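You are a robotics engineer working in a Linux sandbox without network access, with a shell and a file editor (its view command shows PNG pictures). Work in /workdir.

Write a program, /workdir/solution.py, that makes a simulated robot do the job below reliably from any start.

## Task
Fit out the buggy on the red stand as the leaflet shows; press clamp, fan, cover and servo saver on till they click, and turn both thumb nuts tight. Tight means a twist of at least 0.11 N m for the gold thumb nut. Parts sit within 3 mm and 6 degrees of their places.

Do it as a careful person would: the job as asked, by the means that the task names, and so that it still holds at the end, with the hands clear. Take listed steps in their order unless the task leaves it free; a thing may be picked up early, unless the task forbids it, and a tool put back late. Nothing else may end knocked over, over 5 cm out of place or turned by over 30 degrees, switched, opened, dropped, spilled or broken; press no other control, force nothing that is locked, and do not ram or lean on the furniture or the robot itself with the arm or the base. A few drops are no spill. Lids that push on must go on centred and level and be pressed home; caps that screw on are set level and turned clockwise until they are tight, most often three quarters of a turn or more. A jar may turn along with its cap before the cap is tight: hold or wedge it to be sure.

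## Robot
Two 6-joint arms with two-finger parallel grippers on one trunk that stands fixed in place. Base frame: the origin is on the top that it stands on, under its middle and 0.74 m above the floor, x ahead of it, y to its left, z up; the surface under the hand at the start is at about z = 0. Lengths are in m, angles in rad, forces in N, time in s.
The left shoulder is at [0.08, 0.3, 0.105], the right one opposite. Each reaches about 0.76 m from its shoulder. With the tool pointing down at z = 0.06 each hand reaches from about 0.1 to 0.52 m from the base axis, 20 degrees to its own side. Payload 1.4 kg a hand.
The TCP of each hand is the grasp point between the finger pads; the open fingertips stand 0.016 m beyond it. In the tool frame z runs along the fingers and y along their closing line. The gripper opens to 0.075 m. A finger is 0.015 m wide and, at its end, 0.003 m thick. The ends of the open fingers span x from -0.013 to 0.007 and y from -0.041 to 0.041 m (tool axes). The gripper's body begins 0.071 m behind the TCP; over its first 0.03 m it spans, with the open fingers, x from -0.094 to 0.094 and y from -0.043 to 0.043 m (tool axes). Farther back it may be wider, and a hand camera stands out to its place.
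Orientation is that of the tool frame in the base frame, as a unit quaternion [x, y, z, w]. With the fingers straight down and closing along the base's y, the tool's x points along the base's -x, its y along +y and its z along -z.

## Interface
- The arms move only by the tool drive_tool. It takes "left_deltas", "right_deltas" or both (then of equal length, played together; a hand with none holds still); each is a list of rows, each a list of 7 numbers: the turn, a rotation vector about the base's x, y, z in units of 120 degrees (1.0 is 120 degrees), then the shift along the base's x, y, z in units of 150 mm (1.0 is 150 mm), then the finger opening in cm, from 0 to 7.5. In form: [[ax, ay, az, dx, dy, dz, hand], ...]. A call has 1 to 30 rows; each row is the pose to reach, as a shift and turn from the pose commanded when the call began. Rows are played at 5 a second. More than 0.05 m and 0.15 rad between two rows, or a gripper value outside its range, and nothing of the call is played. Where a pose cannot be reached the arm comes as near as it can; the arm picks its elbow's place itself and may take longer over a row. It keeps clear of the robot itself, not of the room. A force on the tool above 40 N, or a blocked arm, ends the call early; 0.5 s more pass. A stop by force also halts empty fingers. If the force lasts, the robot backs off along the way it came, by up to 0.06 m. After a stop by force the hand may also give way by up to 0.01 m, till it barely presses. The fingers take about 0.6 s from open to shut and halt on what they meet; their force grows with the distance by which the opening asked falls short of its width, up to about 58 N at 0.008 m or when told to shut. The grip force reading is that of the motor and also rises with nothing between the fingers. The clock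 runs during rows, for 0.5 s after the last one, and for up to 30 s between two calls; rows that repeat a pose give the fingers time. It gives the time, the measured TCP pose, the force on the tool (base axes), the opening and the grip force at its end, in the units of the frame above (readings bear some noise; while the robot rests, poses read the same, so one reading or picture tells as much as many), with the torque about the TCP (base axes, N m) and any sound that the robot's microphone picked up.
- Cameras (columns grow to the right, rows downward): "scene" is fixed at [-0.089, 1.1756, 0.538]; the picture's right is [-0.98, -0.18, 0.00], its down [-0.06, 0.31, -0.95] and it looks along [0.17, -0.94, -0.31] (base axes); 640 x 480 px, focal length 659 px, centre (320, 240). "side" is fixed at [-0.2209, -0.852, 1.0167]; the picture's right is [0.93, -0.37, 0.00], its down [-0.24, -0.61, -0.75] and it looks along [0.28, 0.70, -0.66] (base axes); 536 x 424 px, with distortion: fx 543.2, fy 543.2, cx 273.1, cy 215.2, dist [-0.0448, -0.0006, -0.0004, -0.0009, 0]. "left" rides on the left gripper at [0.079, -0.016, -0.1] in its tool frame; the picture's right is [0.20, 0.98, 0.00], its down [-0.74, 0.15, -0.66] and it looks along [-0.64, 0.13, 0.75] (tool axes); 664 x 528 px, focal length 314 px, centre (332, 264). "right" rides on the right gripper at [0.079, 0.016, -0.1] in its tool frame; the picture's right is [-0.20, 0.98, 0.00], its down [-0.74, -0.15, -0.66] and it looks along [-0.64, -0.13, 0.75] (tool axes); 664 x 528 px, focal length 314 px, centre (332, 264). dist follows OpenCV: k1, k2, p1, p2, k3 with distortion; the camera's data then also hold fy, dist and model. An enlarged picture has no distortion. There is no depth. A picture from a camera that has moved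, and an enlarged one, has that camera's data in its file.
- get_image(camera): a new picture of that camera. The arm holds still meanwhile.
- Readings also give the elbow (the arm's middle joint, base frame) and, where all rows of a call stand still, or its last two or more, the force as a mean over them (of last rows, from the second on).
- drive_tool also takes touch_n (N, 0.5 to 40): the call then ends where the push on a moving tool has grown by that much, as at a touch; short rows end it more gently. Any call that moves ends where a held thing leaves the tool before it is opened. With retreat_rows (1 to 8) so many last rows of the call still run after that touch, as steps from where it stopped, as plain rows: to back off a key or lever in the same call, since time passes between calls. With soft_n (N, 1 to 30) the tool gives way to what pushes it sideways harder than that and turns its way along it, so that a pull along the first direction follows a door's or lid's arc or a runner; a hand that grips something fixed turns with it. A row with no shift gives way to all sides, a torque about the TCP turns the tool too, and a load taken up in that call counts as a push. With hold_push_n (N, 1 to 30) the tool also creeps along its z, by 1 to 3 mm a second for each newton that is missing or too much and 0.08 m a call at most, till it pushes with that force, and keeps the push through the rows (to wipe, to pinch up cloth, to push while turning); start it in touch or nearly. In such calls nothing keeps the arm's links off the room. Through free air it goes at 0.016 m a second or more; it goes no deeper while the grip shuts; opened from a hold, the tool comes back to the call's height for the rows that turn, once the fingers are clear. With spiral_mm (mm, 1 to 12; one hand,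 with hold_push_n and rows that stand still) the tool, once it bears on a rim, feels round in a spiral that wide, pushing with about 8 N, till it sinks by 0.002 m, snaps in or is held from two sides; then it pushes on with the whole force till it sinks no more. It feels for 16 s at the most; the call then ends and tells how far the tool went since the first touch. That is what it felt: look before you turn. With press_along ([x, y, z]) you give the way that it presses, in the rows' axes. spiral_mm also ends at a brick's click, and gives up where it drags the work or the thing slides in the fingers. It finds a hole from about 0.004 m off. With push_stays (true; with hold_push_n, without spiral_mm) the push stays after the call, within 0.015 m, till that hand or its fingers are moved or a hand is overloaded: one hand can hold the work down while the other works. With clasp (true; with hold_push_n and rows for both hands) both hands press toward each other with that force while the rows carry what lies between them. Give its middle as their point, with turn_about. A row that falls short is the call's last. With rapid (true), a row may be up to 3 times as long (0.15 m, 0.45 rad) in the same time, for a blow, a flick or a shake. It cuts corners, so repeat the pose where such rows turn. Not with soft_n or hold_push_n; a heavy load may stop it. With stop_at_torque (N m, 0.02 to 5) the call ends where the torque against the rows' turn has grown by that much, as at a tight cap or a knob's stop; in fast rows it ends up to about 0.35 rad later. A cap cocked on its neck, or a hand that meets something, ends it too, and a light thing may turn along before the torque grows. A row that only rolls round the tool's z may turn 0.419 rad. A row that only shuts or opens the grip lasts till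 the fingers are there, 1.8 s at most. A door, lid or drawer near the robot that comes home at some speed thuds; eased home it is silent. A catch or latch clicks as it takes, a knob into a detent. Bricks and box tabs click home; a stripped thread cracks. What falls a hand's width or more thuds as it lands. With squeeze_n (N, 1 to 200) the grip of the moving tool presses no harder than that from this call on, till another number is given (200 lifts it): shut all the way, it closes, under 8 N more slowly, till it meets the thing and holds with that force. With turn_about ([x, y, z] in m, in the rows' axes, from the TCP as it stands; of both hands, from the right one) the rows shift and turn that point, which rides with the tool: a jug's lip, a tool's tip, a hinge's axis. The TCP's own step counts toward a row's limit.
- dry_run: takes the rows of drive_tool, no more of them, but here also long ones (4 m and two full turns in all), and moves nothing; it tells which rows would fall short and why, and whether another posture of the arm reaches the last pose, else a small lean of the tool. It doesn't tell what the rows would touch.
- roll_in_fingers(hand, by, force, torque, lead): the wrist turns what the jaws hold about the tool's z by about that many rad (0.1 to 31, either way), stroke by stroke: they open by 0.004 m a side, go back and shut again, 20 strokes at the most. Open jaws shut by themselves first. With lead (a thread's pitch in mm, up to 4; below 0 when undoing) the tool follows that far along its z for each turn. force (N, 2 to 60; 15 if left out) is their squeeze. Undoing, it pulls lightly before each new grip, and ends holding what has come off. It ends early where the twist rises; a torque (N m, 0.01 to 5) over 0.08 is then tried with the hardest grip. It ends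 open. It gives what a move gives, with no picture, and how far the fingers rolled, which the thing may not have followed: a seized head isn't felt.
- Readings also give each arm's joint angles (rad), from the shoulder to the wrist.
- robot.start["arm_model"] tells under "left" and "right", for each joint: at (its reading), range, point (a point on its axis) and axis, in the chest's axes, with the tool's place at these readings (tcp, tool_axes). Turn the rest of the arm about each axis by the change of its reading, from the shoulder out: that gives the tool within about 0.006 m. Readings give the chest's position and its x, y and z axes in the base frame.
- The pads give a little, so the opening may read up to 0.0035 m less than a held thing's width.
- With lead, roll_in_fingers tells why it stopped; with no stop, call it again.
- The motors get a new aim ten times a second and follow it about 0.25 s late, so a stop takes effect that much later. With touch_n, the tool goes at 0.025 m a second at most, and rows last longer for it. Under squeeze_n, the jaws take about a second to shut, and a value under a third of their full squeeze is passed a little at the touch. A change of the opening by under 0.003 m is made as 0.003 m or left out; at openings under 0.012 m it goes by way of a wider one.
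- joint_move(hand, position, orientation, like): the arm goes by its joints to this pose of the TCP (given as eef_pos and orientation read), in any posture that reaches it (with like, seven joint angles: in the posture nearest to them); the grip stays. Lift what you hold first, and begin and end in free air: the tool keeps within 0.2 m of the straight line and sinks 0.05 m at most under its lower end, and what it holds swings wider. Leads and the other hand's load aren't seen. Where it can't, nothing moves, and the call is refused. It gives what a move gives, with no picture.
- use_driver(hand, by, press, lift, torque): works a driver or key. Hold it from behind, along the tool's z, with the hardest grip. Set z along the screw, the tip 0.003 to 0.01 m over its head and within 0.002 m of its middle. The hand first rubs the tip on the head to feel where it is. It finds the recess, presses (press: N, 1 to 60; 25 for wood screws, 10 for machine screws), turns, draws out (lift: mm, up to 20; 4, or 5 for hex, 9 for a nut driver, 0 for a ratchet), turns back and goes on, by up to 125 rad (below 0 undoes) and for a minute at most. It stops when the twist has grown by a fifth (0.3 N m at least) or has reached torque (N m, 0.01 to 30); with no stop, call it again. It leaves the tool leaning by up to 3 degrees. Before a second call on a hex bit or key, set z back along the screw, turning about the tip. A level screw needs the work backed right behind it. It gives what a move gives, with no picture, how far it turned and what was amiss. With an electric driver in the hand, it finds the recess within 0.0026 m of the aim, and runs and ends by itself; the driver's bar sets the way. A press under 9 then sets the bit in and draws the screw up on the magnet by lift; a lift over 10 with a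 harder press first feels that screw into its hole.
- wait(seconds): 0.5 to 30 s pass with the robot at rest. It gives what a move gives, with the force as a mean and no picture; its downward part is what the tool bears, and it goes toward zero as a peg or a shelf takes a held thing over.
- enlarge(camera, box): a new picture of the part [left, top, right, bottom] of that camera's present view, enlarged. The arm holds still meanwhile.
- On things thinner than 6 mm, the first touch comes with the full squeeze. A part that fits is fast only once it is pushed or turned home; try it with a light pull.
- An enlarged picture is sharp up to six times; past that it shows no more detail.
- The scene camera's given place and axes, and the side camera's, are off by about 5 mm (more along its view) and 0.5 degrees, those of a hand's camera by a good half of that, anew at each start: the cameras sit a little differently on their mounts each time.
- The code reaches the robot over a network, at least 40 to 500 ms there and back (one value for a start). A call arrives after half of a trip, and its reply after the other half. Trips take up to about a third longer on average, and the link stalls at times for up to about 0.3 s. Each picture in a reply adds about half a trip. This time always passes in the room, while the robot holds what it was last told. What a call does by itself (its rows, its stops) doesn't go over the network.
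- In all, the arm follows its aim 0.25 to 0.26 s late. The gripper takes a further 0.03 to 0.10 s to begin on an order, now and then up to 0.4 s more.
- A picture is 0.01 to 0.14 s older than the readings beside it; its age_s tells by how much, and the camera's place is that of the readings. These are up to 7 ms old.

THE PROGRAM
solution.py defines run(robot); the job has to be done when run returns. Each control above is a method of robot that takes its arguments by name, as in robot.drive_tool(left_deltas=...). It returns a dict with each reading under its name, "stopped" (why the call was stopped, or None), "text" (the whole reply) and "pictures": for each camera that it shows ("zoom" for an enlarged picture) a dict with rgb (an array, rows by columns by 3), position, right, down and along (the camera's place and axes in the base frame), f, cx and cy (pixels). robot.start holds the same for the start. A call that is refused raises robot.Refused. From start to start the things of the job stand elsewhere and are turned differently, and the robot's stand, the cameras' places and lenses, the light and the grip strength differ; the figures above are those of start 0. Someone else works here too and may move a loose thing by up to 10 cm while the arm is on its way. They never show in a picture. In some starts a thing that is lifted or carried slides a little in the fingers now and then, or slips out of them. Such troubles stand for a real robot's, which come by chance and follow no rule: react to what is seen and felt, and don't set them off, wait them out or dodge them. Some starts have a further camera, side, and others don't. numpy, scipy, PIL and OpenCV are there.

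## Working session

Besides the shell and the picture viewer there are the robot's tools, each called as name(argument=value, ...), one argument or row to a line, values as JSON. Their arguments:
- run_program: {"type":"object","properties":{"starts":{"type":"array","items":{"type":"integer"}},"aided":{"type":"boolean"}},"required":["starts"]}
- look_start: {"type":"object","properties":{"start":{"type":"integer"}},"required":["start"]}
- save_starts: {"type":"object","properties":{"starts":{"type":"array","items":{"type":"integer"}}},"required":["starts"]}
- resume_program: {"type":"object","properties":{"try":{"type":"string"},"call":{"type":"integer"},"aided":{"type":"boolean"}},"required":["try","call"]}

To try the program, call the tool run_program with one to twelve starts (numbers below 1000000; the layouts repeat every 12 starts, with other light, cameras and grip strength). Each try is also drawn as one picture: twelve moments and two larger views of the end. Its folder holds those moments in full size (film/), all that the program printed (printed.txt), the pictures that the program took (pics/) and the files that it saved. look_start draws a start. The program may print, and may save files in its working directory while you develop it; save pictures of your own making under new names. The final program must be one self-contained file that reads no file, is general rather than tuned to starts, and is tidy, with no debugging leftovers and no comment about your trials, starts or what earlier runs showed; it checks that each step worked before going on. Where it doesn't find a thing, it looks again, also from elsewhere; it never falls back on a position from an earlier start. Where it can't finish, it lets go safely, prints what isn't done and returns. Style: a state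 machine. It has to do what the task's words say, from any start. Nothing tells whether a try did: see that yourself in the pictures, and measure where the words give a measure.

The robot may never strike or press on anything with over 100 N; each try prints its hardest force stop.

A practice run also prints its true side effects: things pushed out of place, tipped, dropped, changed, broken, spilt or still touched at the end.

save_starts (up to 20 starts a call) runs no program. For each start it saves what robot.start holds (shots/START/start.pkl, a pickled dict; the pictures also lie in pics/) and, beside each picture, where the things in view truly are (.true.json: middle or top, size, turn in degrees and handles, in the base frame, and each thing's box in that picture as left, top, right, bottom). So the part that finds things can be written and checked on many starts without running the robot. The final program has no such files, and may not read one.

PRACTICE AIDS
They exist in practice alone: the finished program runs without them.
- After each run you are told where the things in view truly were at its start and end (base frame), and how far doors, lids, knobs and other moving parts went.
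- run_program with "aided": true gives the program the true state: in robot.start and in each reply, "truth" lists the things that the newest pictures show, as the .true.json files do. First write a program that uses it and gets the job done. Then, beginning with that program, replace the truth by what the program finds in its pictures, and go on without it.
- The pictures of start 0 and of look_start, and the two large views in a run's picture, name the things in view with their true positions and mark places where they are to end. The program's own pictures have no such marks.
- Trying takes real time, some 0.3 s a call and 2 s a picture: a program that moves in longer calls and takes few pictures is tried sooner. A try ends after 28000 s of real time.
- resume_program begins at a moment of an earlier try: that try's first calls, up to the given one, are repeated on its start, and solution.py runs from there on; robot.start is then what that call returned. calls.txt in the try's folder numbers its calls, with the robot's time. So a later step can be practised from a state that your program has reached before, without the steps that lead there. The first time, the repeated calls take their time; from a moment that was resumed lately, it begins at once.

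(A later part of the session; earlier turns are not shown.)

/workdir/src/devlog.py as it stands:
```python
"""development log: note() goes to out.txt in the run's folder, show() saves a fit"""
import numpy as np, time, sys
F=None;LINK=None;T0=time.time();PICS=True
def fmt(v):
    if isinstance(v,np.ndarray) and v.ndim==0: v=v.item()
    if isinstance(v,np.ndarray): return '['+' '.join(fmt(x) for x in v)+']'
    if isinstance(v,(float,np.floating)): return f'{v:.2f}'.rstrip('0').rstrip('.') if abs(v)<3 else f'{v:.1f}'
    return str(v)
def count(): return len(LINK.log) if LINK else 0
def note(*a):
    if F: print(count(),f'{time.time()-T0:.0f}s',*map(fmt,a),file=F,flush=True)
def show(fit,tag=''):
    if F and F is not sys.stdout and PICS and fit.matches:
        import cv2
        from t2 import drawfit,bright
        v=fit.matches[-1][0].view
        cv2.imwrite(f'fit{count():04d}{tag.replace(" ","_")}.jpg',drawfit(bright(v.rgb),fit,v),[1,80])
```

```bash
cd /workdir; cat src/s1_geometry.py src/s2_shapes.py
```

```text
import functools
import itertools
import types

import cv2
import numpy as np
from scipy import ndimage
from scipy.spatial import ConvexHull
from scipy.spatial.transform import Rotation
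from devlog import note, show  # DEV

# ----------------------------------------------------------------------------------------------------------------------
# Poses (4 x 4 matrices; most functions also take stacks of them)
# ----------------------------------------------------------------------------------------------------------------------
MM = 0.001
DEG = np.pi / 180
X, Y, Z = np.eye(3)


def rot(axis, angle):
    """Rotation about the x (0), y (1) or z (2) axis."""
    angle = np.asarray(angle, float)
    i, j = (axis + 1) % 3, (axis + 2) % 3
    r = np.zeros(angle.shape + (3, 3))
    r[..., axis, axis] = 1
    r[..., i, i] = r[..., j, j] = np.cos(angle)
    r[..., j, i] = np.sin(angle)
    r[..., i, j] = -r[..., j, i]
    return r


def pose(r=np.eye(3), p=(0, 0, 0)):
    r, p = np.asarray(r, float), np.asarray(p, float)
    m = np.zeros(np.broadcast_shapes(r.shape[:-2], p.shape[:-1]) + (4, 4))
    m[..., :3, :3], m[..., :3, 3], m[..., 3, 3] = r, p, 1
    return m


def flat(x, y, z=0.0, yaw=0.0):
    return pose(rot(2, yaw), np.stack(np.broadcast_arrays(x, y, z), -1))


def inv(m):
    r = np.swapaxes(m[..., :3, :3], -1, -2)
    return pose(r, -np.einsum('...ij,...j->...i', r, m[..., :3, 3]))


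def apply(m, points):
    points = np.asarray(points)
    if m.ndim == 2:
        return points @ m[:3, :3].T + m[:3, 3]
    return points @ np.swapaxes(m[..., :3, :3], -1, -2) + (m[..., None, :3, 3] if points.ndim > 1 else m[..., :3, 3])


def turn(vector):
    return Rotation.from_rotvec(np.array(vector, float)).as_matrix()


def turn_of(r):
    return Rotation.from_matrix(r).as_rotvec()


def nudge(step):
    """The pose of a small step: three shifts, then a rotation vector."""
    return pose(turn(step[3:]), step[:3])


def step_of(m):
    return np.concatenate([m[..., :3, 3], turn_of(m[..., :3, :3])], -1)


def covariance_in(frame, spread):
    """The covariance of a step whose spread is given in another frame, which has this pose."""
    r = frame[:3, :3]
    change = np.block([[r, np.cross(frame[:3, 3], r.T).T], [0 * r, r]]) * spread
    return change @ change.T


def shifted(m, shift):
    out = m.copy()
    out[..., :3, 3] += shift
    return out


def between(a, b, t):
    """Poses on the straight way from a (t = 0) to b (t = 1)."""
    t = np.asarray(t, float)[..., None]
    return pose(turn(t * turn_of(b[:3, :3] @ a[:3, :3].T)) @ a[:3, :3], a[:3, 3] + t * (b[:3, 3] - a[:3, 3]))


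def apart(a, b):
    """Distance and angle between two poses."""
    step = step_of(inv(a) @ b)
    return norm(step[..., :3]), norm(step[..., 3:])


def norm(v):
    return np.linalg.norm(v, axis=-1)


def unit(v):
    v = np.asarray(v, float)
    return v / np.maximum(norm(v), 1e-12)[..., None]


def yaw_of(m):
    return np.arctan2(m[..., 1, 0], m[..., 0, 0])


def wrap(angle, period=2 * np.pi):
    return (angle + period / 2) % period - period / 2


def squared_up(r):
    u, _, v = np.linalg.svd(r)
    return u @ v


# ----------------------------------------------------------------------------------------------------------------------
# Arm kinematics. Joints: base turn, shoulder, elbow, wrist pitch, wrist swing, wrist roll; the same signs on both arms.
# ----------------------------------------------------------------------------------------------------------------------
HANDS = ('left', 'right')
SIDE = {'left': 1, 'right': -1}
JOINT_AXES = (2, 1, 1, 1, 0, 2)
JOINT_OFFSETS = ((0, 0, 0), (0.02, 0, 0), (0, 0, 0.264), (-0.06, 0, 0.245), (0, 0, 0.074), (0, 0, 0))
TCP_OFFSET = np.array([0.044, 0, 0.1663])
LOWER = np.array([-2.58, -1.536, 0.035, -1.536, -1.536, -2.059])
UPPER = np.array([2.58, 2.059, 3.054, 1.536, 1.536, 2.059])
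DOWN = np.diag([-1.0, 1.0, -1.0])


def arm_base(hand):
    return np.array([0.06, 0.3 * SIDE[hand], 0.105])


def link_frames(hand, q):
    """The frames behind the six joints, then that of the tool."""
    q = np.asarray(q, float)
    frames = [pose(p=arm_base(hand))]
    for i, (axis, offset) in enumerate(zip(JOINT_AXES, JOINT_OFFSETS)):
        frames.append(frames[-1] @ pose(rot(axis, q[..., i]), offset))
    return frames[1:] + [frames[-1] @ pose(p=TCP_OFFSET)]


def forward(hand, q):
    return link_frames(hand, q)[-1]


def jacobian(hand, q):
    frames = link_frames(hand, q)
    axes = np.stack([f[..., :3, a] for f, a in zip(frames, JOINT_AXES)], -2)
    levers = np.stack([frames[-1][..., :3, 3] - f[..., :3, 3] for f in frames[:6]], -2)
    return np.swapaxes(np.concatenate([np.cross(axes, levers), axes], -1), -1, -2)


def inverse(hand, tool):
    """Joint angles (elbow up) for a tool pose, and how far they keep from the ends of their ranges (< 0: out of reach)."""
    r = tool[..., :3, :3]
    wrist = tool[..., :3, 3] - r @ TCP_OFFSET - arm_base(hand)
    yaw = np.arctan2(wrist[..., 1], wrist[..., 0])
    local = rot(2, -yaw) @ r
    swing = -np.arcsin(np.clip(local[..., 1, 2], -1, 1))
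    pitch = np.arctan2(local[..., 0, 2], local[..., 2, 2]) % (2 * np.pi)
    roll = np.arctan2(local[..., 1, 0], local[..., 1, 1])
    out = np.hypot(wrist[..., 0], wrist[..., 1]) - 0.02 - 0.074 * np.sin(pitch)
    up = wrist[..., 2] - 0.074 * np.cos(pitch)
    upper, fore = 0.264, np.hypot(0.245, 0.06)
    cosine = (out ** 2 + up ** 2 - upper ** 2 - fore ** 2) / (2 * upper * fore)
    bend = np.arccos(np.clip(cosine, -1, 1))
    shoulder = np.arctan2(out, up) - np.arctan2(fore * np.sin(bend), upper + fore * np.cos(bend))
    elbow = bend + np.arctan2(0.06, 0.245)
    q = np.stack([yaw, shoulder, elbow, pitch - shoulder - elbow, swing, roll], -1)
    return q, np.minimum(np.minimum(q - LOWER, UPPER - q).min(-1), 2 * (0.97 - cosine))


def camera_mount(hand):
    s = SIDE[hand]
    axes = np.array([[0.203 * s, 0.9792, 0], [-0.7385, 0.1531 * s, -0.6566], [-0.643, 0.1333 * s, 0.7542]])
    return pose(squared_up(axes.T), (0.0787, -0.0165 * s, -0.1001))
from s1_geometry import *  # DEV

# ----------------------------------------------------------------------------------------------------------------------
# Shapes: unions of coloured convex solids, given in mm
# ----------------------------------------------------------------------------------------------------------------------
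COLOURS = {
    'wood': (120, 95, 62), 'plate': (118, 126, 130), 'black': (24, 24, 25), 'hand': (42, 42, 42),
    'blue': (25, 72, 150), 'stand': (150, 52, 42), 'red': (120, 18, 14), 'orange': (165, 68, 14),
    'purple': (66, 30, 104), 'gold': (150, 108, 26), 'yellow': (130, 122, 14), 'white': (190, 190, 186),
    'silver': (120, 120, 118), 'clear': (140, 135, 125), 'band': (120, 30, 12), 'label': (170, 60, 55),
    'groove': (100, 22, 4), 'any': (0, 0, 0),
}
COLOUR_NAMES = list(COLOURS)
FIELD_REACH = 0.08


def prism(colour, outline, axis, low, high):
    """A convex outline drawn out along an axis; the outline's coordinates are the other two, in their order."""
    outline = np.array(outline, float)
    return colour, np.vstack([np.insert(outline, axis, end, axis=1) for end in (low, high)])


def block(colour, x, y, z):
    """A box; each side is given by its two ends, or by its length where it is centred."""
    x, y, z = [(-s / 2, s / 2) if np.isscalar(s) else s for s in (x, y, z)]
    return prism(colour, [(x[0], y[0]), (x[1], y[0]), (x[1], y[1]), (x[0], y[1])], 2, *z)


def rounded(colour, x, y, z, radius):
    """A box with rounded edges."""
    corners = block(colour, x, y, z)[1]
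    outward = np.sign(corners - corners.mean(0))
    ways = unit(list(itertools.product((0, 1), repeat=3))[1:])
    return colour, np.vstack([corners + outward * radius * (way - 1) for way in ways])


def disc(colour, axis, diameter, low, high, at=(0, 0), sides=32):
    a = np.arange(sides) * 2 * np.pi / sides
    return prism(colour, np.c_[np.cos(a), np.sin(a)] * diameter / 2 + at, axis, low, high)


def rod(colour, start, end, diameter):
    along = unit(np.subtract(end, start))
    u = unit(np.cross(along, (0.3, 0.9, 0.2)))
    a = np.arange(14)[:, None] * np.pi / 7
    ring = (np.cos(a) * u + np.sin(a) * np.cross(along, u)) * diameter / 2
    return colour, np.vstack([ring + start, ring + end])


def ball(colour, diameter, at):
    ways = [way for way in itertools.product(range(-2, 3), repeat=3) if any(way)]
    return colour, unit(ways) * diameter / 2 + at


def tray(colour, x, y, size_x, size_y, z, wall):
    """Four walls round a free rectangle of the given size."""
    a, b = size_x / 2, size_y / 2
    return ([block(colour, (x + s * a, x + s * (a + wall)), (y - b - wall, y + b + wall), z) for s in (-1, 1)]
            + [block(colour, (x - a, x + a), (y + s * b, y + s * (b + wall)), z) for s in (-1, 1)])


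def mirrored(solids, axis=0):
    flip = np.where(np.arange(3) == axis, -1, 1)
    return solids + [(colour, corners * flip) for colour, corners in solids]


class Body:
    """Something that takes room. Its field holds the distances to it on a grid: the origin, the step and the values."""

    def distance(self, points):
        """Distance of points in the body's frame from it, up to FIELD_REACH; below zero inside."""
        origin, step, values = self.field
        return ndimage.map_coordinates(values, ((points - origin) / step).T, order=1, cval=FIELD_REACH)


class Relief(Body):
    """Things of unknown shape, given by their heights on a grid."""

    exact, solids = 0, ()

    def __init__(self, origin, step, heights):
        full = heights[..., None] > np.arange(int((heights.max() + FIELD_REACH) / step) + 2) * step + 1e-4
        values = ndimage.distance_transform_edt(~full) - ndimage.distance_transform_edt(full) + full - 0.5
        self.field = origin, step, np.float32(np.minimum(values * step, FIELD_REACH))
        self.low, self.high = origin, origin + np.array(full.shape) * step
        self.middle = (self.low + self.high) / 2


class Shape(Body):
    """Solids with their planes and edges. Those in `rough` hide and obstruct, but their edges are not looked for."""

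    def __init__(self, solids, rough=()):
        self.exact = len(solids)
        solids = list(solids) + list(rough)
        self.colour = np.array([COLOUR_NAMES.index(colour) for colour, _ in solids])
        self.solids = [np.array(corners, float) * MM for _, corners in solids]
        self.corners = np.vstack(self.solids)
        self.centres = np.array([(c.min(0) + c.max(0)) / 2 for c in self.solids])
        self.radii = np.array([norm(c - m).max() for c, m in zip(self.solids, self.centres)])
        self.low, self.high = self.corners.min(0), self.corners.max(0)
        self.middle, self.radius = (self.low + self.high) / 2, norm(self.high - self.low) / 2
        planes, edges, normals, first = [], [], [], 0
        for index, corners in enumerate(self.solids):
            hull = ConvexHull(corners)
            planes.append(hull.equations[np.unique(hull.equations.round(5) + 0.0, axis=0, return_index=True)[1]])
            for face, neighbours in enumerate(hull.neighbors if index < self.exact else ()):
                for k, other in enumerate(neighbours):
                    pair = hull.equations[[face, other], :3]
                    if other > face and pair[0] @ pair[1] < 0.99999:
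                        edges.append(np.delete(hull.simplices[face], k) + first)
                        normals.append(pair)
            first += len(corners)
        most = max(len(p) for p in planes)
        self.planes = np.array([p[np.arange(most) % len(p)] for p in planes])
        self.edges, self.normals = np.array(edges, int).reshape(-1, 2), np.array(normals).reshape(-1, 2, 3)
        self.sharp = (self.normals[:, 0] * self.normals[:, 1]).sum(1) < 0.8

    def cast(self, eye, rays):
        """For unit rays from a point: the distance to the first solid (inf for none), its index and its normal."""
        offsets = self.centres - eye
        along = rays @ offsets.T
        ray, solid = np.nonzero(((offsets ** 2).sum(1) - along ** 2 < self.radii ** 2) & (along > -self.radii))
        distance, index, normal = np.full(len(rays), np.inf), np.zeros(len(rays), int), np.zeros((len(rays), 3))
        if len(ray):
            height = (self.planes[..., :3] @ eye + self.planes[..., 3])[solid]
            slope = np.einsum('ijk,ik->ij', self.planes[solid, :, :3], rays[ray])
            slope[np.abs(slope) < 1e-12] = 1e-12
            reach = -height / slope
            entries = np.where(slope < 0, reach, -np.inf)
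            entry = entries.max(1)
            hits = np.nonzero((entry < np.where(slope > 0, reach, np.inf).min(1)) & (entry > 0))[0]
            hits = hits[np.argsort(-entry[hits])]
            distance[ray[hits]], index[ray[hits]] = entry[hits], solid[hits]
            normal[ray[hits]] = self.planes[solid[hits], entries[hits].argmax(1), :3]
        return distance, index, normal

    def field(self):
        step = max(1.5 * MM, self.radius / 100)
        origin = self.low - FIELD_REACH
        axes = [np.arange(a, b + FIELD_REACH + step, step, dtype=np.float32) for a, b in zip(origin, self.high)]
        values = np.full([len(a) for a in axes], FIELD_REACH, np.float32)
        for corners, planes in zip(self.solids, self.planes):
            low, high = corners.min(0), corners.max(0)
            part = tuple(slice(*np.searchsorted(a, (u - FIELD_REACH, v + FIELD_REACH))) for a, u, v in zip(axes, low, high))
            grid = np.ix_(*[a[s] for a, s in zip(axes, part)])
            box = np.sqrt(sum(np.float32(np.maximum(np.maximum(u - g, g - v), 0)) ** 2 for g, u, v in zip(grid, low, high)))
            distance = np.where(box > 0, box, np.float32(-1))
            for a, b, c, d in np.float32(np.unique(planes, axis=0)):
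                np.maximum(distance, a * grid[0] + b * grid[1] + (c * grid[2] + d), out=distance)
            np.minimum(values[part], distance, out=values[part])
        return origin, step, values

    def surface(self, spacing):
        """Points all over the outside, with their normals and colours."""
        found = []
        for corners, colour in zip(self.solids, self.colour):
            hull = ConvexHull(corners)
            for (a, b, c), plane in zip(corners[hull.simplices], hull.equations):
                n = int(max(norm(b - a), norm(c - a), norm(c - b)) / spacing * 1.5) + 1
                u, v = np.array([(i, j) for i in range(n + 1) for j in range(n + 1 - i)]).T[..., None] / n
                points = a + u * (b - a) + v * (c - a)
                found.append(np.c_[points, np.tile(np.r_[plane[:3], colour], (len(points), 1))])
        found = np.vstack(found)
        probes = found[:, :3] + 0.02 * MM * found[:, 3:6]
        for planes in self.planes:
            outside = (probes @ planes[:, :3].T + planes[:, 3]).max(1) > 0
            found, probes = found[outside], probes[outside]
        cells = np.c_[np.floor(found[:, :3] / spacing), np.rint(found[:, 3:6] * 0.8), found[:, 6]]
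        order = np.argsort(norm(found[:, :3] / spacing - cells[:, :3] - 0.5))
        found = found[order[np.unique(cells[order], axis=0, return_index=True)[1]]]
        return found[:, :3], found[:, 3:6], found[:, 6].astype(int)


def cast(things, rays):
    """Casts rays from the camera at (shape, pose in the camera) pairs: distance, colour, normal and thing of each hit."""
    distance, normal = np.full(len(rays), np.inf), np.zeros((len(rays), 3))
    colour, thing = np.full(len(rays), COLOUR_NAMES.index('wood')), np.full(len(rays), -1)
    for k, (shape, where) in enumerate(things):
        middle = apply(where, shape.middle)
        near = np.nonzero(middle @ middle - (rays @ middle) ** 2 < shape.radius ** 2)[0]
        if len(near):
            d, index, n = shape.cast(inv(where)[:3, 3], rays[near] @ where[:3, :3])
            nearer = d < distance[near]
            hit = near[nearer]
            distance[hit], colour[hit], thing[hit] = d[nearer], shape.colour[index[nearer]], k
            normal[hit] = n[nearer] @ where[:3, :3].T
    return distance, colour, normal, thing
```

```bash
cd /workdir; cat src/s3_models.py src/s5_planning.py
```

```text
from s2_shapes import *  # DEV

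# ----------------------------------------------------------------------------------------------------------------------
# The buggy on its stand, in the buggy's frame: the origin lies on the table midway between the axles, y points to the
# nose and z up
# ----------------------------------------------------------------------------------------------------------------------
DECK = 43.0


def buggy_shape():
    deck = [
        *tray('black', -36, 0, 48.2, 136.2, (DECK, 50), 2), *tray('black', 32, -17, 35.2, 35.2, (DECK, 47.5), 2),
        *tray('black', 32, 31, 37.2, 25.2, (DECK, 47.5), 2), *tray('black', 32, 76, 41.2, 21.2, (DECK, 51.6), 2),
        block('blue', (6.2, 53.6), (-85.8, -50.2), (DECK, 44.5)), block('blue', (-0.9, 0.7), (-79.7, -56.3), (DECK, 53.5)),
        block('black', (63.5, 65.8), (-43.5, 87.6), (DECK, 48)), block('black', (-65.9, -63.5), 175.2, (DECK, 48)),
    ]
    for s in (-1, 1):
        deck += [
            disc('blue', 2, 8.2, DECK, 66.5, (-36, 80 * s), 16), disc('white', 2, 5, 66.5, 78, (-36, 80 * s), 16),
            block('blue', (16.3, 43.8), (-68 + 18.6 * s, -68 + 21.8 * s), (DECK, 59.4)),
            block('blue', (55.6, 58.2), (-68 + 8.4 * s, -68 + 20.6 * s), (DECK, 69.4)),
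            block('blue', (32 + 22.8 * s, 32 + 27.7 * s), (70.3, 81.7), (DECK, 67.6)),
        ]
    body = [
        prism('plate', [(a * x, b * y) for x, y in ((65.8, 89.7), (40, 98)) for a in (-1, 1) for b in (-1, 1)], 2, 40, DECK),
        *mirrored([prism('plate', [(a * x, y) for x, y in ((40, 98), (32.2, 118), (20, 149.6)) for a in (-1, 1)], 2, 40, DECK)], 1),
        block('stand', 139.6, 175, (32, 40)), *mirrored([block('stand', (66, 71), 90, (40, 48.1))]),
        block('black', 41, (113.8, 149), (DECK, 70.2)), block('black', 43.4, (-113.4, -147), (DECK, 76)),
        block('black', 24.8, (-113.4, -95), (DECK, 78.7)), block('black', 71, (147, 167.4), (40.5, 50.5)),
        disc('white', 0, 55.3, 66, 70.3, (-101, 62.5)),
    ]
    side = [disc('black', 0, 70.4, 74.4, 99, (y, 62)) for y in (-130, 130)] + [disc('black', 2, 6, DECK, 61.6, (22, 104), 12)]
    side += [prism('blue', [(0, z), (16.7, z), (37.9, 106.2), (35.3, 111.6), (0, 101.1)], 1, y, y + 3)
             for y, z in ((131.7, 70.2), (-125.4, 76))]
    side += mirrored([prism('black', [(20, 113.2), (20, 146.8), (64.5, 140), (64.5, 120)], 2, DECK, 47.5),
                      block('black', (64.5, 74), (123.8, 136.2), (DECK, 72.5))], 1)
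    rods = [rod('any', (36, y, 106), (55, y, 50), 17) for y in (141, -134)] + [rod('any', (22, 104, 55), (72, 118, 55), 3)]
    rods += [rod('any', (20, y, z), (72, y, z), 4) for y in (130, -130) for z in (58, 70)]
    rods = mirrored(rods) + [rod('any', (13, -101, 63), (66, -101, 63), 4), rod('any', (-22, 104, 55), (22, 104, 55), 4)]
    foot = [block('any', 112, 140, (0, 6)), disc('any', 2, 54, 6, 32, sides=16)]
    return Shape(deck + body + mirrored(side), rods + foot)


BUGGY = buggy_shape()


# ----------------------------------------------------------------------------------------------------------------------
# The kit. A part's frame has the buggy's axes once the part is seated, and its origin in the underside.
# ----------------------------------------------------------------------------------------------------------------------
class Kind:
    """A sort of part.

    seats: where its origin belongs. base: the kind that it sits on. turns: how often it looks the same in a full turn.
    grips: for each way to pinch it, the heading of the closing line, the width and the spots where the fingertips may end.
    pinches: more such ways, which serve only to move it about on the table.
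    entry: how far above its seat it comes level with anything that may stop it.
    rim: how far above its seat it rests where it has missed its tray, stud or cradle.
    corner: the corner of its underside, where it goes into a tray; negative where it goes over one.
    button: where it is pressed till it clicks. rests: how it may lie on the table. weight: in N.
    drop: how far above its seat it is let go, where the fingers have no room further down.
    """

    def __init__(self, name, shape, seats, grips, rim, entry=None, turns=1, corner=None, button=None, base=None,
                 rests=(np.eye(4),), weight=0.2, drop=0, pinches=()):
        self.name, self.shape, self.turns, self.base, self.weight = name, shape, turns, base, weight
        self.seats, self.rests = [pose(p=np.array(seat) * MM) for seat in seats], np.array(rests)
        self.grips, self.pinches = [[(heading * DEG, width * MM, np.array(places) * MM) for heading, width, places in ways]
                                    for ways in (grips, pinches)]
        self.rim, self.entry, self.drop = rim * MM, (entry or rim) * MM, drop * MM
        self.button, self.corner = [None if v is None else np.array(v) * MM for v in (button, corner)]
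        self.alike = flat(0, 0, 0, np.arange(turns) * 2 * np.pi / turns)


def spots(xs, ys, zs):
    return list(itertools.product(xs, ys, zs))


def motor_kind():
    axis = (0, 18)
    solids = [disc('silver', 0, 36, -23.4, 25, axis), disc('black', 0, 33.7, -26.4, -23.4, axis),
              disc('silver', 0, 11.5, 25, 28.5, axis, 16), disc('gold', 0, 12, 31.2, 36.8, axis, 16)]
    shape = Shape(solids, [disc('any', 0, 3, 28.5, 31.2, axis, 8)])
    return Kind('motor', shape, [(29, -68, 44.5)], [(90, 36, spots((0, -10, 10, -19, 20), [0], [13]))], 9, 23,
                weight=1.6, drop=2.5)


def clamp_kind():
    angles = np.linspace(0, np.pi / 2, 6)
    half = [prism('red', [(r * np.cos(a), 3 + r * np.sin(a)) for r in (18.4, 21.9) for a in pair], 0, -12.9, 12.9)
            for pair in zip(angles, angles[1:])] + [block('red', 25.8, (18.4, 21.9), (0, 3))]
    fins = [block('red', 25.8, (y - 0.8, y + 0.8), (4 + np.sqrt(18.4 ** 2 - y ** 2), 33.7)) for y in range(-15, 16, 5)]
    grips = [(0, 25.8, spots([0], [0], [25])), (90, 43.8, spots((0, -5, 5), [0], (3.5, 6.5)))]
    rests = [np.eye(4)] + [pose(rot(1, -s * np.pi / 2), (0.017 * s, 0, 0.0129)) for s in (1, -1)]
    return Kind('clamp', Shape(mirrored(half, 1) + fins), [(30, -68, 59.5)], grips, 3, 21, 2, button=(0, 0, 33.7),
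                rests=rests)


def controller_kind():
    grooves = [block('groove', 29, (k * 3.66 - 1.21, k * 3.66 + 1.21), (19, 19.7)) for k in range(-3, 4)]
    solids = [rounded('black', 34, 34, (0, 11.8), 0.6), block('orange', 34, 34, (11.8, 19.65)), *grooves,
              *tray('orange', 0, 0, 29, 29, (19.65, 22.85), 1.8)]
    grips = [(0, 34, spots([0], (0, -11, 11), (9, 5))), (90, 34, spots((0, -11, 11), [0], (9, 5)))]
    return Kind('speed controller', Shape(solids), [(32, -17, DECK)], grips, 4, turns=2, corner=(17, 17), weight=0.5)


def fan_kind():
    shape = Shape([rounded('black', 28, 28, (0, 11.1), 1), disc('white', 2, 9.2, 10.8, 11.15, sides=20)])
    grips = [(0, 28, spots([0], (0, -9, 9), [5]))]
    return Kind('fan', shape, [(32, -17, DECK + 19.7)], grips, 3.2, turns=4, corner=(14, 14), button=(0, 0, 11),
                base='speed controller')


def receiver_kind():
    shape = Shape([rounded('purple', 36, 24, (0, 16), 0.9), block('white', (-16.1, 5), 20.2, (15.5, 16.1)),
                   block('black', (7.5, 15.5), 19, (15.5, 16.1))])
    grips = [(0, 36, spots([0], (0, -7, 7), (7, 5))), (90, 24, spots((0, -12, 12), [0], (7, 5)))]
    return Kind('receiver', shape, [(32, 31, DECK)], grips, 4, corner=(18, 12))


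def cover_kind():
    grips = [(0, 45.6, spots([0], (0, -11, 11), [7])), (90, 33.6, spots((0, -16, 16), [0], [7]))]
    shape = Shape([rounded('clear', 45.4, 33.4, (0, 19), 1.2)])
    return Kind('cover', shape, [(32, 31, DECK)], grips, 7.5, 16, 2, (-21, -15), (0, 0, 19))


def servo_kind():
    solids = [rounded('black', 39.9, 19.8, (0, 34.1), 1.1), block('band', 40, 19.9, (9.5, 21.2)),
              block('black', 54, 17.8, (26.5, 28.1)), block('white', (0, 18.2), 16.3, (34, 34.2)),
              disc('black', 2, 13.2, 34.1, 37.8, (-10.1, 0), 20), disc('gold', 2, 5.7, 37.8, 41, (-10.1, 0), 16)]
    grips = [(90, 20, spots((0, -11, 11), [0], (18, 12)))]
    return Kind('servo', Shape(solids), [(32, 76, DECK)], grips, 8.6, 25, corner=(20, 10), weight=0.5,
                pinches=[(90, 20, spots((-18, 18), [0], (18, 27))), (0, 54, spots([0], (0, -6, 6), [23]))])


def saver_kind():
    arm = prism('white', [(-5.2, 0), (5.2, 0), (3.1, 23.9), (-3.1, 23.9)], 2, 7.9, 11)
    shape = Shape([disc('white', 2, 15, 0, 11, sides=24), arm], [disc('any', 2, 5, 11, 17, (0, 20.5), 10)])
    grips = [(heading, 15, spots([0], [0], (3, 5))) for heading in (0, -20, 20)]
    pinches = [(heading, 15, spots([0], [0], [4])) for heading in (-38, 38)] + [(0, 7.5, spots([0], [17], [5]))]
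    pinches += [(90, 31.4, spots([0], [8.2], [4]))]
    return Kind('servo saver', shape, [(22, 76, DECK + 38)], grips, 3.5, button=(0, 0, 11), base='servo', pinches=pinches)


def pack_kind():
    section = [(s * (11.7 + 12 * np.cos(a)), 12 + 12 * np.sin(a)) for a in np.linspace(-1, 1, 9) * np.pi / 2 for s in (1, -1)]
    shape = Shape([prism('black', section, 1, -66.3, 66.3), block('label', 31, (-47.3, 36.3), (23.5, 24.1)),
                   block('white', 24.9, (-1.5, 33.8), (23.5, 24.15))])
    grips = [(0, 47, spots([0], (0, -12, 12, -24, 24), [9]))]
    return Kind('pack', shape, [(-36, 0, DECK)], grips, 7, corner=(23.5, 67.5), weight=3,
                pinches=[(0, 47, spots([0], (-36, 36, -47, 47, -58, 58), [9]))])


def strap_kind():
    shape = Shape([block('blue', 20, 178, (0, 2.4)), block('blue', 11.4, 43.3, (2.4, 13.1))],
                  [block('blue', 2.5, 126, (2.4, 4))] + [disc('any', 2, 8, 0, 2.45, (0, y), 12) for y in (-80, 80)])
    return Kind('strap', shape, [(-36, 0, 67)], [(0, 11.5, spots([0], (0, -13, 13), (5, 7.5)))], 11, turns=2)


def nut_kind():
    rough = [disc('any', 2, 6, 11.6, 12.05, sides=12), disc('any', 2, 12, 0, 1.8, sides=12)]
    shape = Shape([disc('gold', 2, 20, 1.8, 12, sides=24)], rough)
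    return Kind('thumb nut', shape, [(-36, -80, 70), (-36, 80, 70)], [(0, 20, spots([0], [0], (4, 6)))], 8, turns=24, drop=4.5)


MOTOR, CLAMP, CONTROLLER, FAN, RECEIVER, COVER, SERVO, SAVER, PACK, STRAP, NUT = KIT = (
    motor_kind(), clamp_kind(), controller_kind(), fan_kind(), receiver_kind(), cover_kind(), servo_kind(), saver_kind(),
    pack_kind(), strap_kind(), nut_kind())

# ----------------------------------------------------------------------------------------------------------------------
# The robot's own shape
# ----------------------------------------------------------------------------------------------------------------------
MAST = Shape([], [disc('any', 2, 104, 0, 40), disc('any', 2, 76, 40, 75), rod('any', (0, 0, 50), (-172, 0, 555), 44)])
ARM_FOOT = Shape([], [block('any', 74, 202, (0, 4)), disc('any', 2, 76, 0, 130)])
KEEP_OUT = [(Shape([], [block('any', 96, 222, (0, 59)), ball('any', 136, (0, 0, 98))]), flat(*arm_base(hand)[:2]))
            for hand in HANDS]
KEEP_OUT.append((Shape([], [disc('any', 2, 120, 0, 48), disc('any', 2, 92, 48, 83), rod('any', (0, 0, 50), (-172, 0, 555), 60)]),
                 np.eye(4)))
FINGERTIP = 0.016
FINGER_SECTIONS = ((16, -5, 6, 0, 3.1), (-10.6, -29.9, 6.3, 1.3, 7.7), (-53.4, -64.8, 6.8, 3.3, 25.2), (-60, -90, 6.9, 3.6, 25.2))


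def finger_solids(gap):
    """One finger in the tool's frame; each section gives z, the span in x and the span outward from the closing plane."""
    rings = [[(x, gap / 2 + y, z) for x in (back, front) for y in (inner, outer)]
             for z, back, front, inner, outer in FINGER_SECTIONS]
    return [('hand', np.array(a + b)) for a, b in zip(rings, rings[1:])]


@functools.lru_cache(maxsize=40)
def hand_shape(gap):
    """The gripper as its camera sees it, with the fingers `gap` mm apart."""
    body = [block('any', (-94, 9), gap + 50, (-71, -60.1)), block('any', (-94, 9), 90, (-95, -71))]
    return Shape(mirrored(finger_solids(gap), 1), body)


def beads(start, end, radius):
    """Spheres (x, y, z, radius) along a line, from mm to m."""
    count = int(norm(np.subtract(end, start)) / radius) + 2
    return np.c_[np.linspace(start, end, count), np.full(count, radius)] * MM


def finger_points():
    finger = Shape(finger_solids(0) + [block('hand', (-94, 9), (0, 25), (-71, -60))])
    fine, coarse = finger.surface(3 * MM)[0], finger.surface(9 * MM)[0]
    points = np.vstack([fine[fine[:, 2] > -0.004], coarse[coarse[:, 2] <= -0.004], finger.corners])
    return points[np.unique(np.rint(points / (2 * MM)), axis=0, return_index=True)[1]]


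FINGER_POINTS = finger_points()
FINGER_EDGES = np.vstack([np.linspace(*np.split(corners, 2), 3).reshape(-1, 3) for _, corners in finger_solids(0)]) * MM
LINK_SPHERES = (
    (1, beads((0, 0, 40), (0, 0, 264), 38)),
    (2, np.vstack([beads((0, 0, 0), (-55, 0, 30), 46), beads((-60, 0, 60), (-60, 0, 245), 37)])),
    (3, np.vstack([beads((0, 0, 0), (0, 0, 74), 42), beads((-40, 0, 74), (-62, 0, 74), 42)])),
    (5, beads((0, 0, 20), (0, 0, 62), 32)),
)


@functools.cache
def palm_spheres(hand):
    rows = [beads((-82, y, -84), (-3, y, -84), 15) for y in (-32, -11, 11, 32)]
    y = -16 * SIDE[hand]
    return np.vstack(rows + [beads((-15, y, -124), (66, y, -116), 11), beads((82, y, -106), (86, y, -108), 19)])
from s3_models import *  # DEV
from s4_vision import *  # DEV

# ----------------------------------------------------------------------------------------------------------------------
# Room for the arms
# ----------------------------------------------------------------------------------------------------------------------
def distance_to(things, points, reach=FIELD_REACH):
    """Distance of points from the nearest of some (shape, pose) pairs, up to reach."""
    flat_points = points.reshape(-1, 3)
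    distance = np.full(len(flat_points), reach)
    low, high = flat_points.min(0) - reach, flat_points.max(0) + reach
    for shape, where in things:
        middle, half = apply(where, shape.middle), np.abs(where[:3, :3]) @ (shape.high - shape.low) / 2
        if (middle + half < low).any() or (middle - half > high).any():
            continue
        near = np.nonzero(np.abs(flat_points[:, 1] - middle[1]) < half[1] + reach)[0]
        near = near[(np.abs(flat_points[near] - middle) < half + reach).all(1)]
        if len(near):
            distance[near] = np.minimum(distance[near], shape.distance(apply(inv(where), flat_points[near])))
    return distance.reshape(points.shape[:-1])


def placed(frames, spheres):
    """Spheres given in a frame, for each of a stack of such frames."""
    centres = apply(frames, spheres[:, :3])
    return np.concatenate([centres, np.broadcast_to(spheres[:, 3:], centres.shape[:-1] + (1,))], -1)


def sphere_gap(a, b):
    """The least gap between two sets of spheres, for each of a stack."""
    squares = ((a[..., :3] ** 2).sum(-1)[..., :, None] + (b[..., :3] ** 2).sum(-1)[..., None, :]
               - 2 * a[..., :3] @ np.swapaxes(b[..., :3], -1, -2))
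    return (np.sqrt(np.maximum(squares, 0)) - a[..., :, None, 3] - b[..., None, :, 3]).min((-1, -2))


def finger_cloud(gap, points=FINGER_POINTS):
    one = points + Y * gap / 2
    return np.vstack([one, one * (1, -1, 1)])


def finger_spheres(gap):
    rows = [((0, 2, 12), (0, 6, -14), 9), ((-14, 4, -2), (-24, 6, -14), 9), ((-4, 10, -28), (-34, 10, -28), 15),
            ((-6, 14, -54), (-80, 14, -60), 20)]
    one = np.vstack([beads(*row) for row in rows]) + (0, gap / 2, 0, 0)
    return np.vstack([one, one * (1, -1, 1, 1)])


def arm_spheres(hand, frames, gap):
    """Spheres round the links, the palm and the fingers."""
    links = [placed(frames[k], spheres) for k, spheres in LINK_SPHERES]
    return links + [placed(frames[6], palm_spheres(hand)), placed(frames[6], finger_spheres(gap))]


def own_room(hand, q, gap):
    """How far a posture is from those that the robot refuses, as it keeps well off its own body."""
    frames = link_frames(hand, q)
    upper, _, wrist, _, palm, _ = arm_spheres(hand, frames, 0)
    fingers = placed(frames[6], np.pad(finger_cloud(gap, FINGER_EDGES), ((0, 0), (0, 1))))
    spheres = np.concatenate([wrist - (0, 0, 0, 0.012), palm - (0, 0, 0, 0.006), fingers], -2)
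    return np.minimum((distance_to(KEEP_OUT, spheres[..., :3]) - spheres[..., 3]).min(-1),
                      sphere_gap(spheres[..., wrist.shape[-2]:, :], upper) - 0.005)


class Space:
    """Tells how much room an arm has in given postures, with its fingers and what they hold."""

    def __init__(self, arm, things, other, gap, load=None):
        self.arm, self.things, self.other, self.gap = arm, things, other, gap
        self.load = None if load is None else np.c_[load, np.zeros(len(load))]

    def room(self, spheres):
        distance = distance_to(self.things, spheres[..., :3])
        distance[distance > 0.99 * FIELD_REACH] = 1
        return (np.minimum(distance, spheres[..., 2]) - spheres[..., 3]).min(-1)

    def body(self, q):
        """Room round the arm up to the palm; the links are known less well and count as thicker."""
        frames = self.arm.frames(q)
        upper, fore, wrist, neck, palm, fingers = arm_spheres(self.arm.hand, frames, self.gap)
        ahead = ((frames[4] - frames[0])[..., :3, 3] * frames[0][..., :3, 0]).sum(-1)
        links, outer = np.concatenate([fore, wrist, neck], -2), np.concatenate([palm, fingers], -2)
        gaps = [self.room(palm), self.room(links) - 0.006, self.room(upper[..., 2:, :]) - 0.006,
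                2 * own_room(self.arm.hand, q, self.gap), sphere_gap(outer, upper), sphere_gap(outer, fore) - 0.004,
                sphere_gap(np.concatenate([upper, links, outer], -2), self.other) - 0.02, ahead - 0.03]
        return np.min(gaps, 0)

    def fingers(self, tools, gap=None, things=None):
        """Room round the fingers themselves, the table left aside."""
        cloud = finger_cloud(self.gap if gap is None else gap)
        return distance_to(self.things if things is None else things, apply(tools, cloud), 0.02).min(-1)

    def all(self, q):
        """Room for travelling."""
        tools = self.arm.tool(q)
        room = np.minimum(self.body(q), self.room(placed(tools, finger_spheres(self.gap))) + 0.003)
        if self.load is not None:
            load = placed(tools, self.load)
            links = np.concatenate(arm_spheres(self.arm.hand, self.arm.frames(q), 0)[:2], -2)
            room = np.min([room, self.room(load), sphere_gap(load, self.other) - 0.01, sphere_gap(load, links)], 0)
        return room

    def clear_way(self, a, b, ends, margin):
        """Whether the straight way between two postures is free; near the ends of the trip less room will do."""
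        q = np.linspace(a, b, int(joint_span(b - a) / 0.012) + 2)
        need = np.min([np.minimum(margin, room - 0.001 + 0.2 * joint_span(q - end)) for end, room in ends], 0)
        return all((self.all(q[k::4]) >= need[k::4]).all() for k in (2, 0, 1, 3) if len(q) > k)

    def route(self, start, goal, margin=0.022):
        """Postures that lead from start to goal, found by growing a tree from each; None if there is no way."""
        ends = list(zip((start, goal), self.all(np.array([start, goal]))))
        if self.clear_way(start, goal, ends, margin):
            return [start, goal]
        random = np.random.default_rng(0)
        trees = [[[start]], [[goal]]]
        for count in range(900):
            grown, other = trees[count % 2], trees[1 - count % 2]
            centre = (start, goal)[count % 2] if count % 3 else start + random.random() * (goal - start)
            aim = centre + (0, -0.25, -0.1, 0, 0, 0) + random.normal(size=6) * random.uniform(0.05, 0.3 + count / 600)
            aim = np.clip(aim, LOWER + 0.02, UPPER - 0.02)
            branch = min(grown, key=lambda path: joint_span(path[-1] - aim))
            if self.all(aim[None])[0] < margin or not self.clear_way(branch[-1], aim, ends, margin):
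                continue
            grown.append(branch + [aim])
            for path in sorted(other, key=lambda path: joint_span(path[-1] - aim))[:2]:
                if self.clear_way(aim, path[-1], ends, margin):
                    way = grown[-1] + path[::-1]
                    return self.shortened(way[::-1] if count % 2 else way, ends, margin)
        return None

    def shortened(self, way, ends, margin):
        short = [way[0]]
        while len(way) > 1:
            k = next(k for k in range(len(way) - 1, 0, -1) if k == 1 or self.clear_way(way[0], way[k], ends, margin))
            way = way[k:]
            short.append(way[0])
        return short


def joint_span(change):
    """About how far the hand travels for a change of the joints."""
    return norm(change * (0.45, 0.45, 0.35, 0.27, 0.18, 0.12))
```

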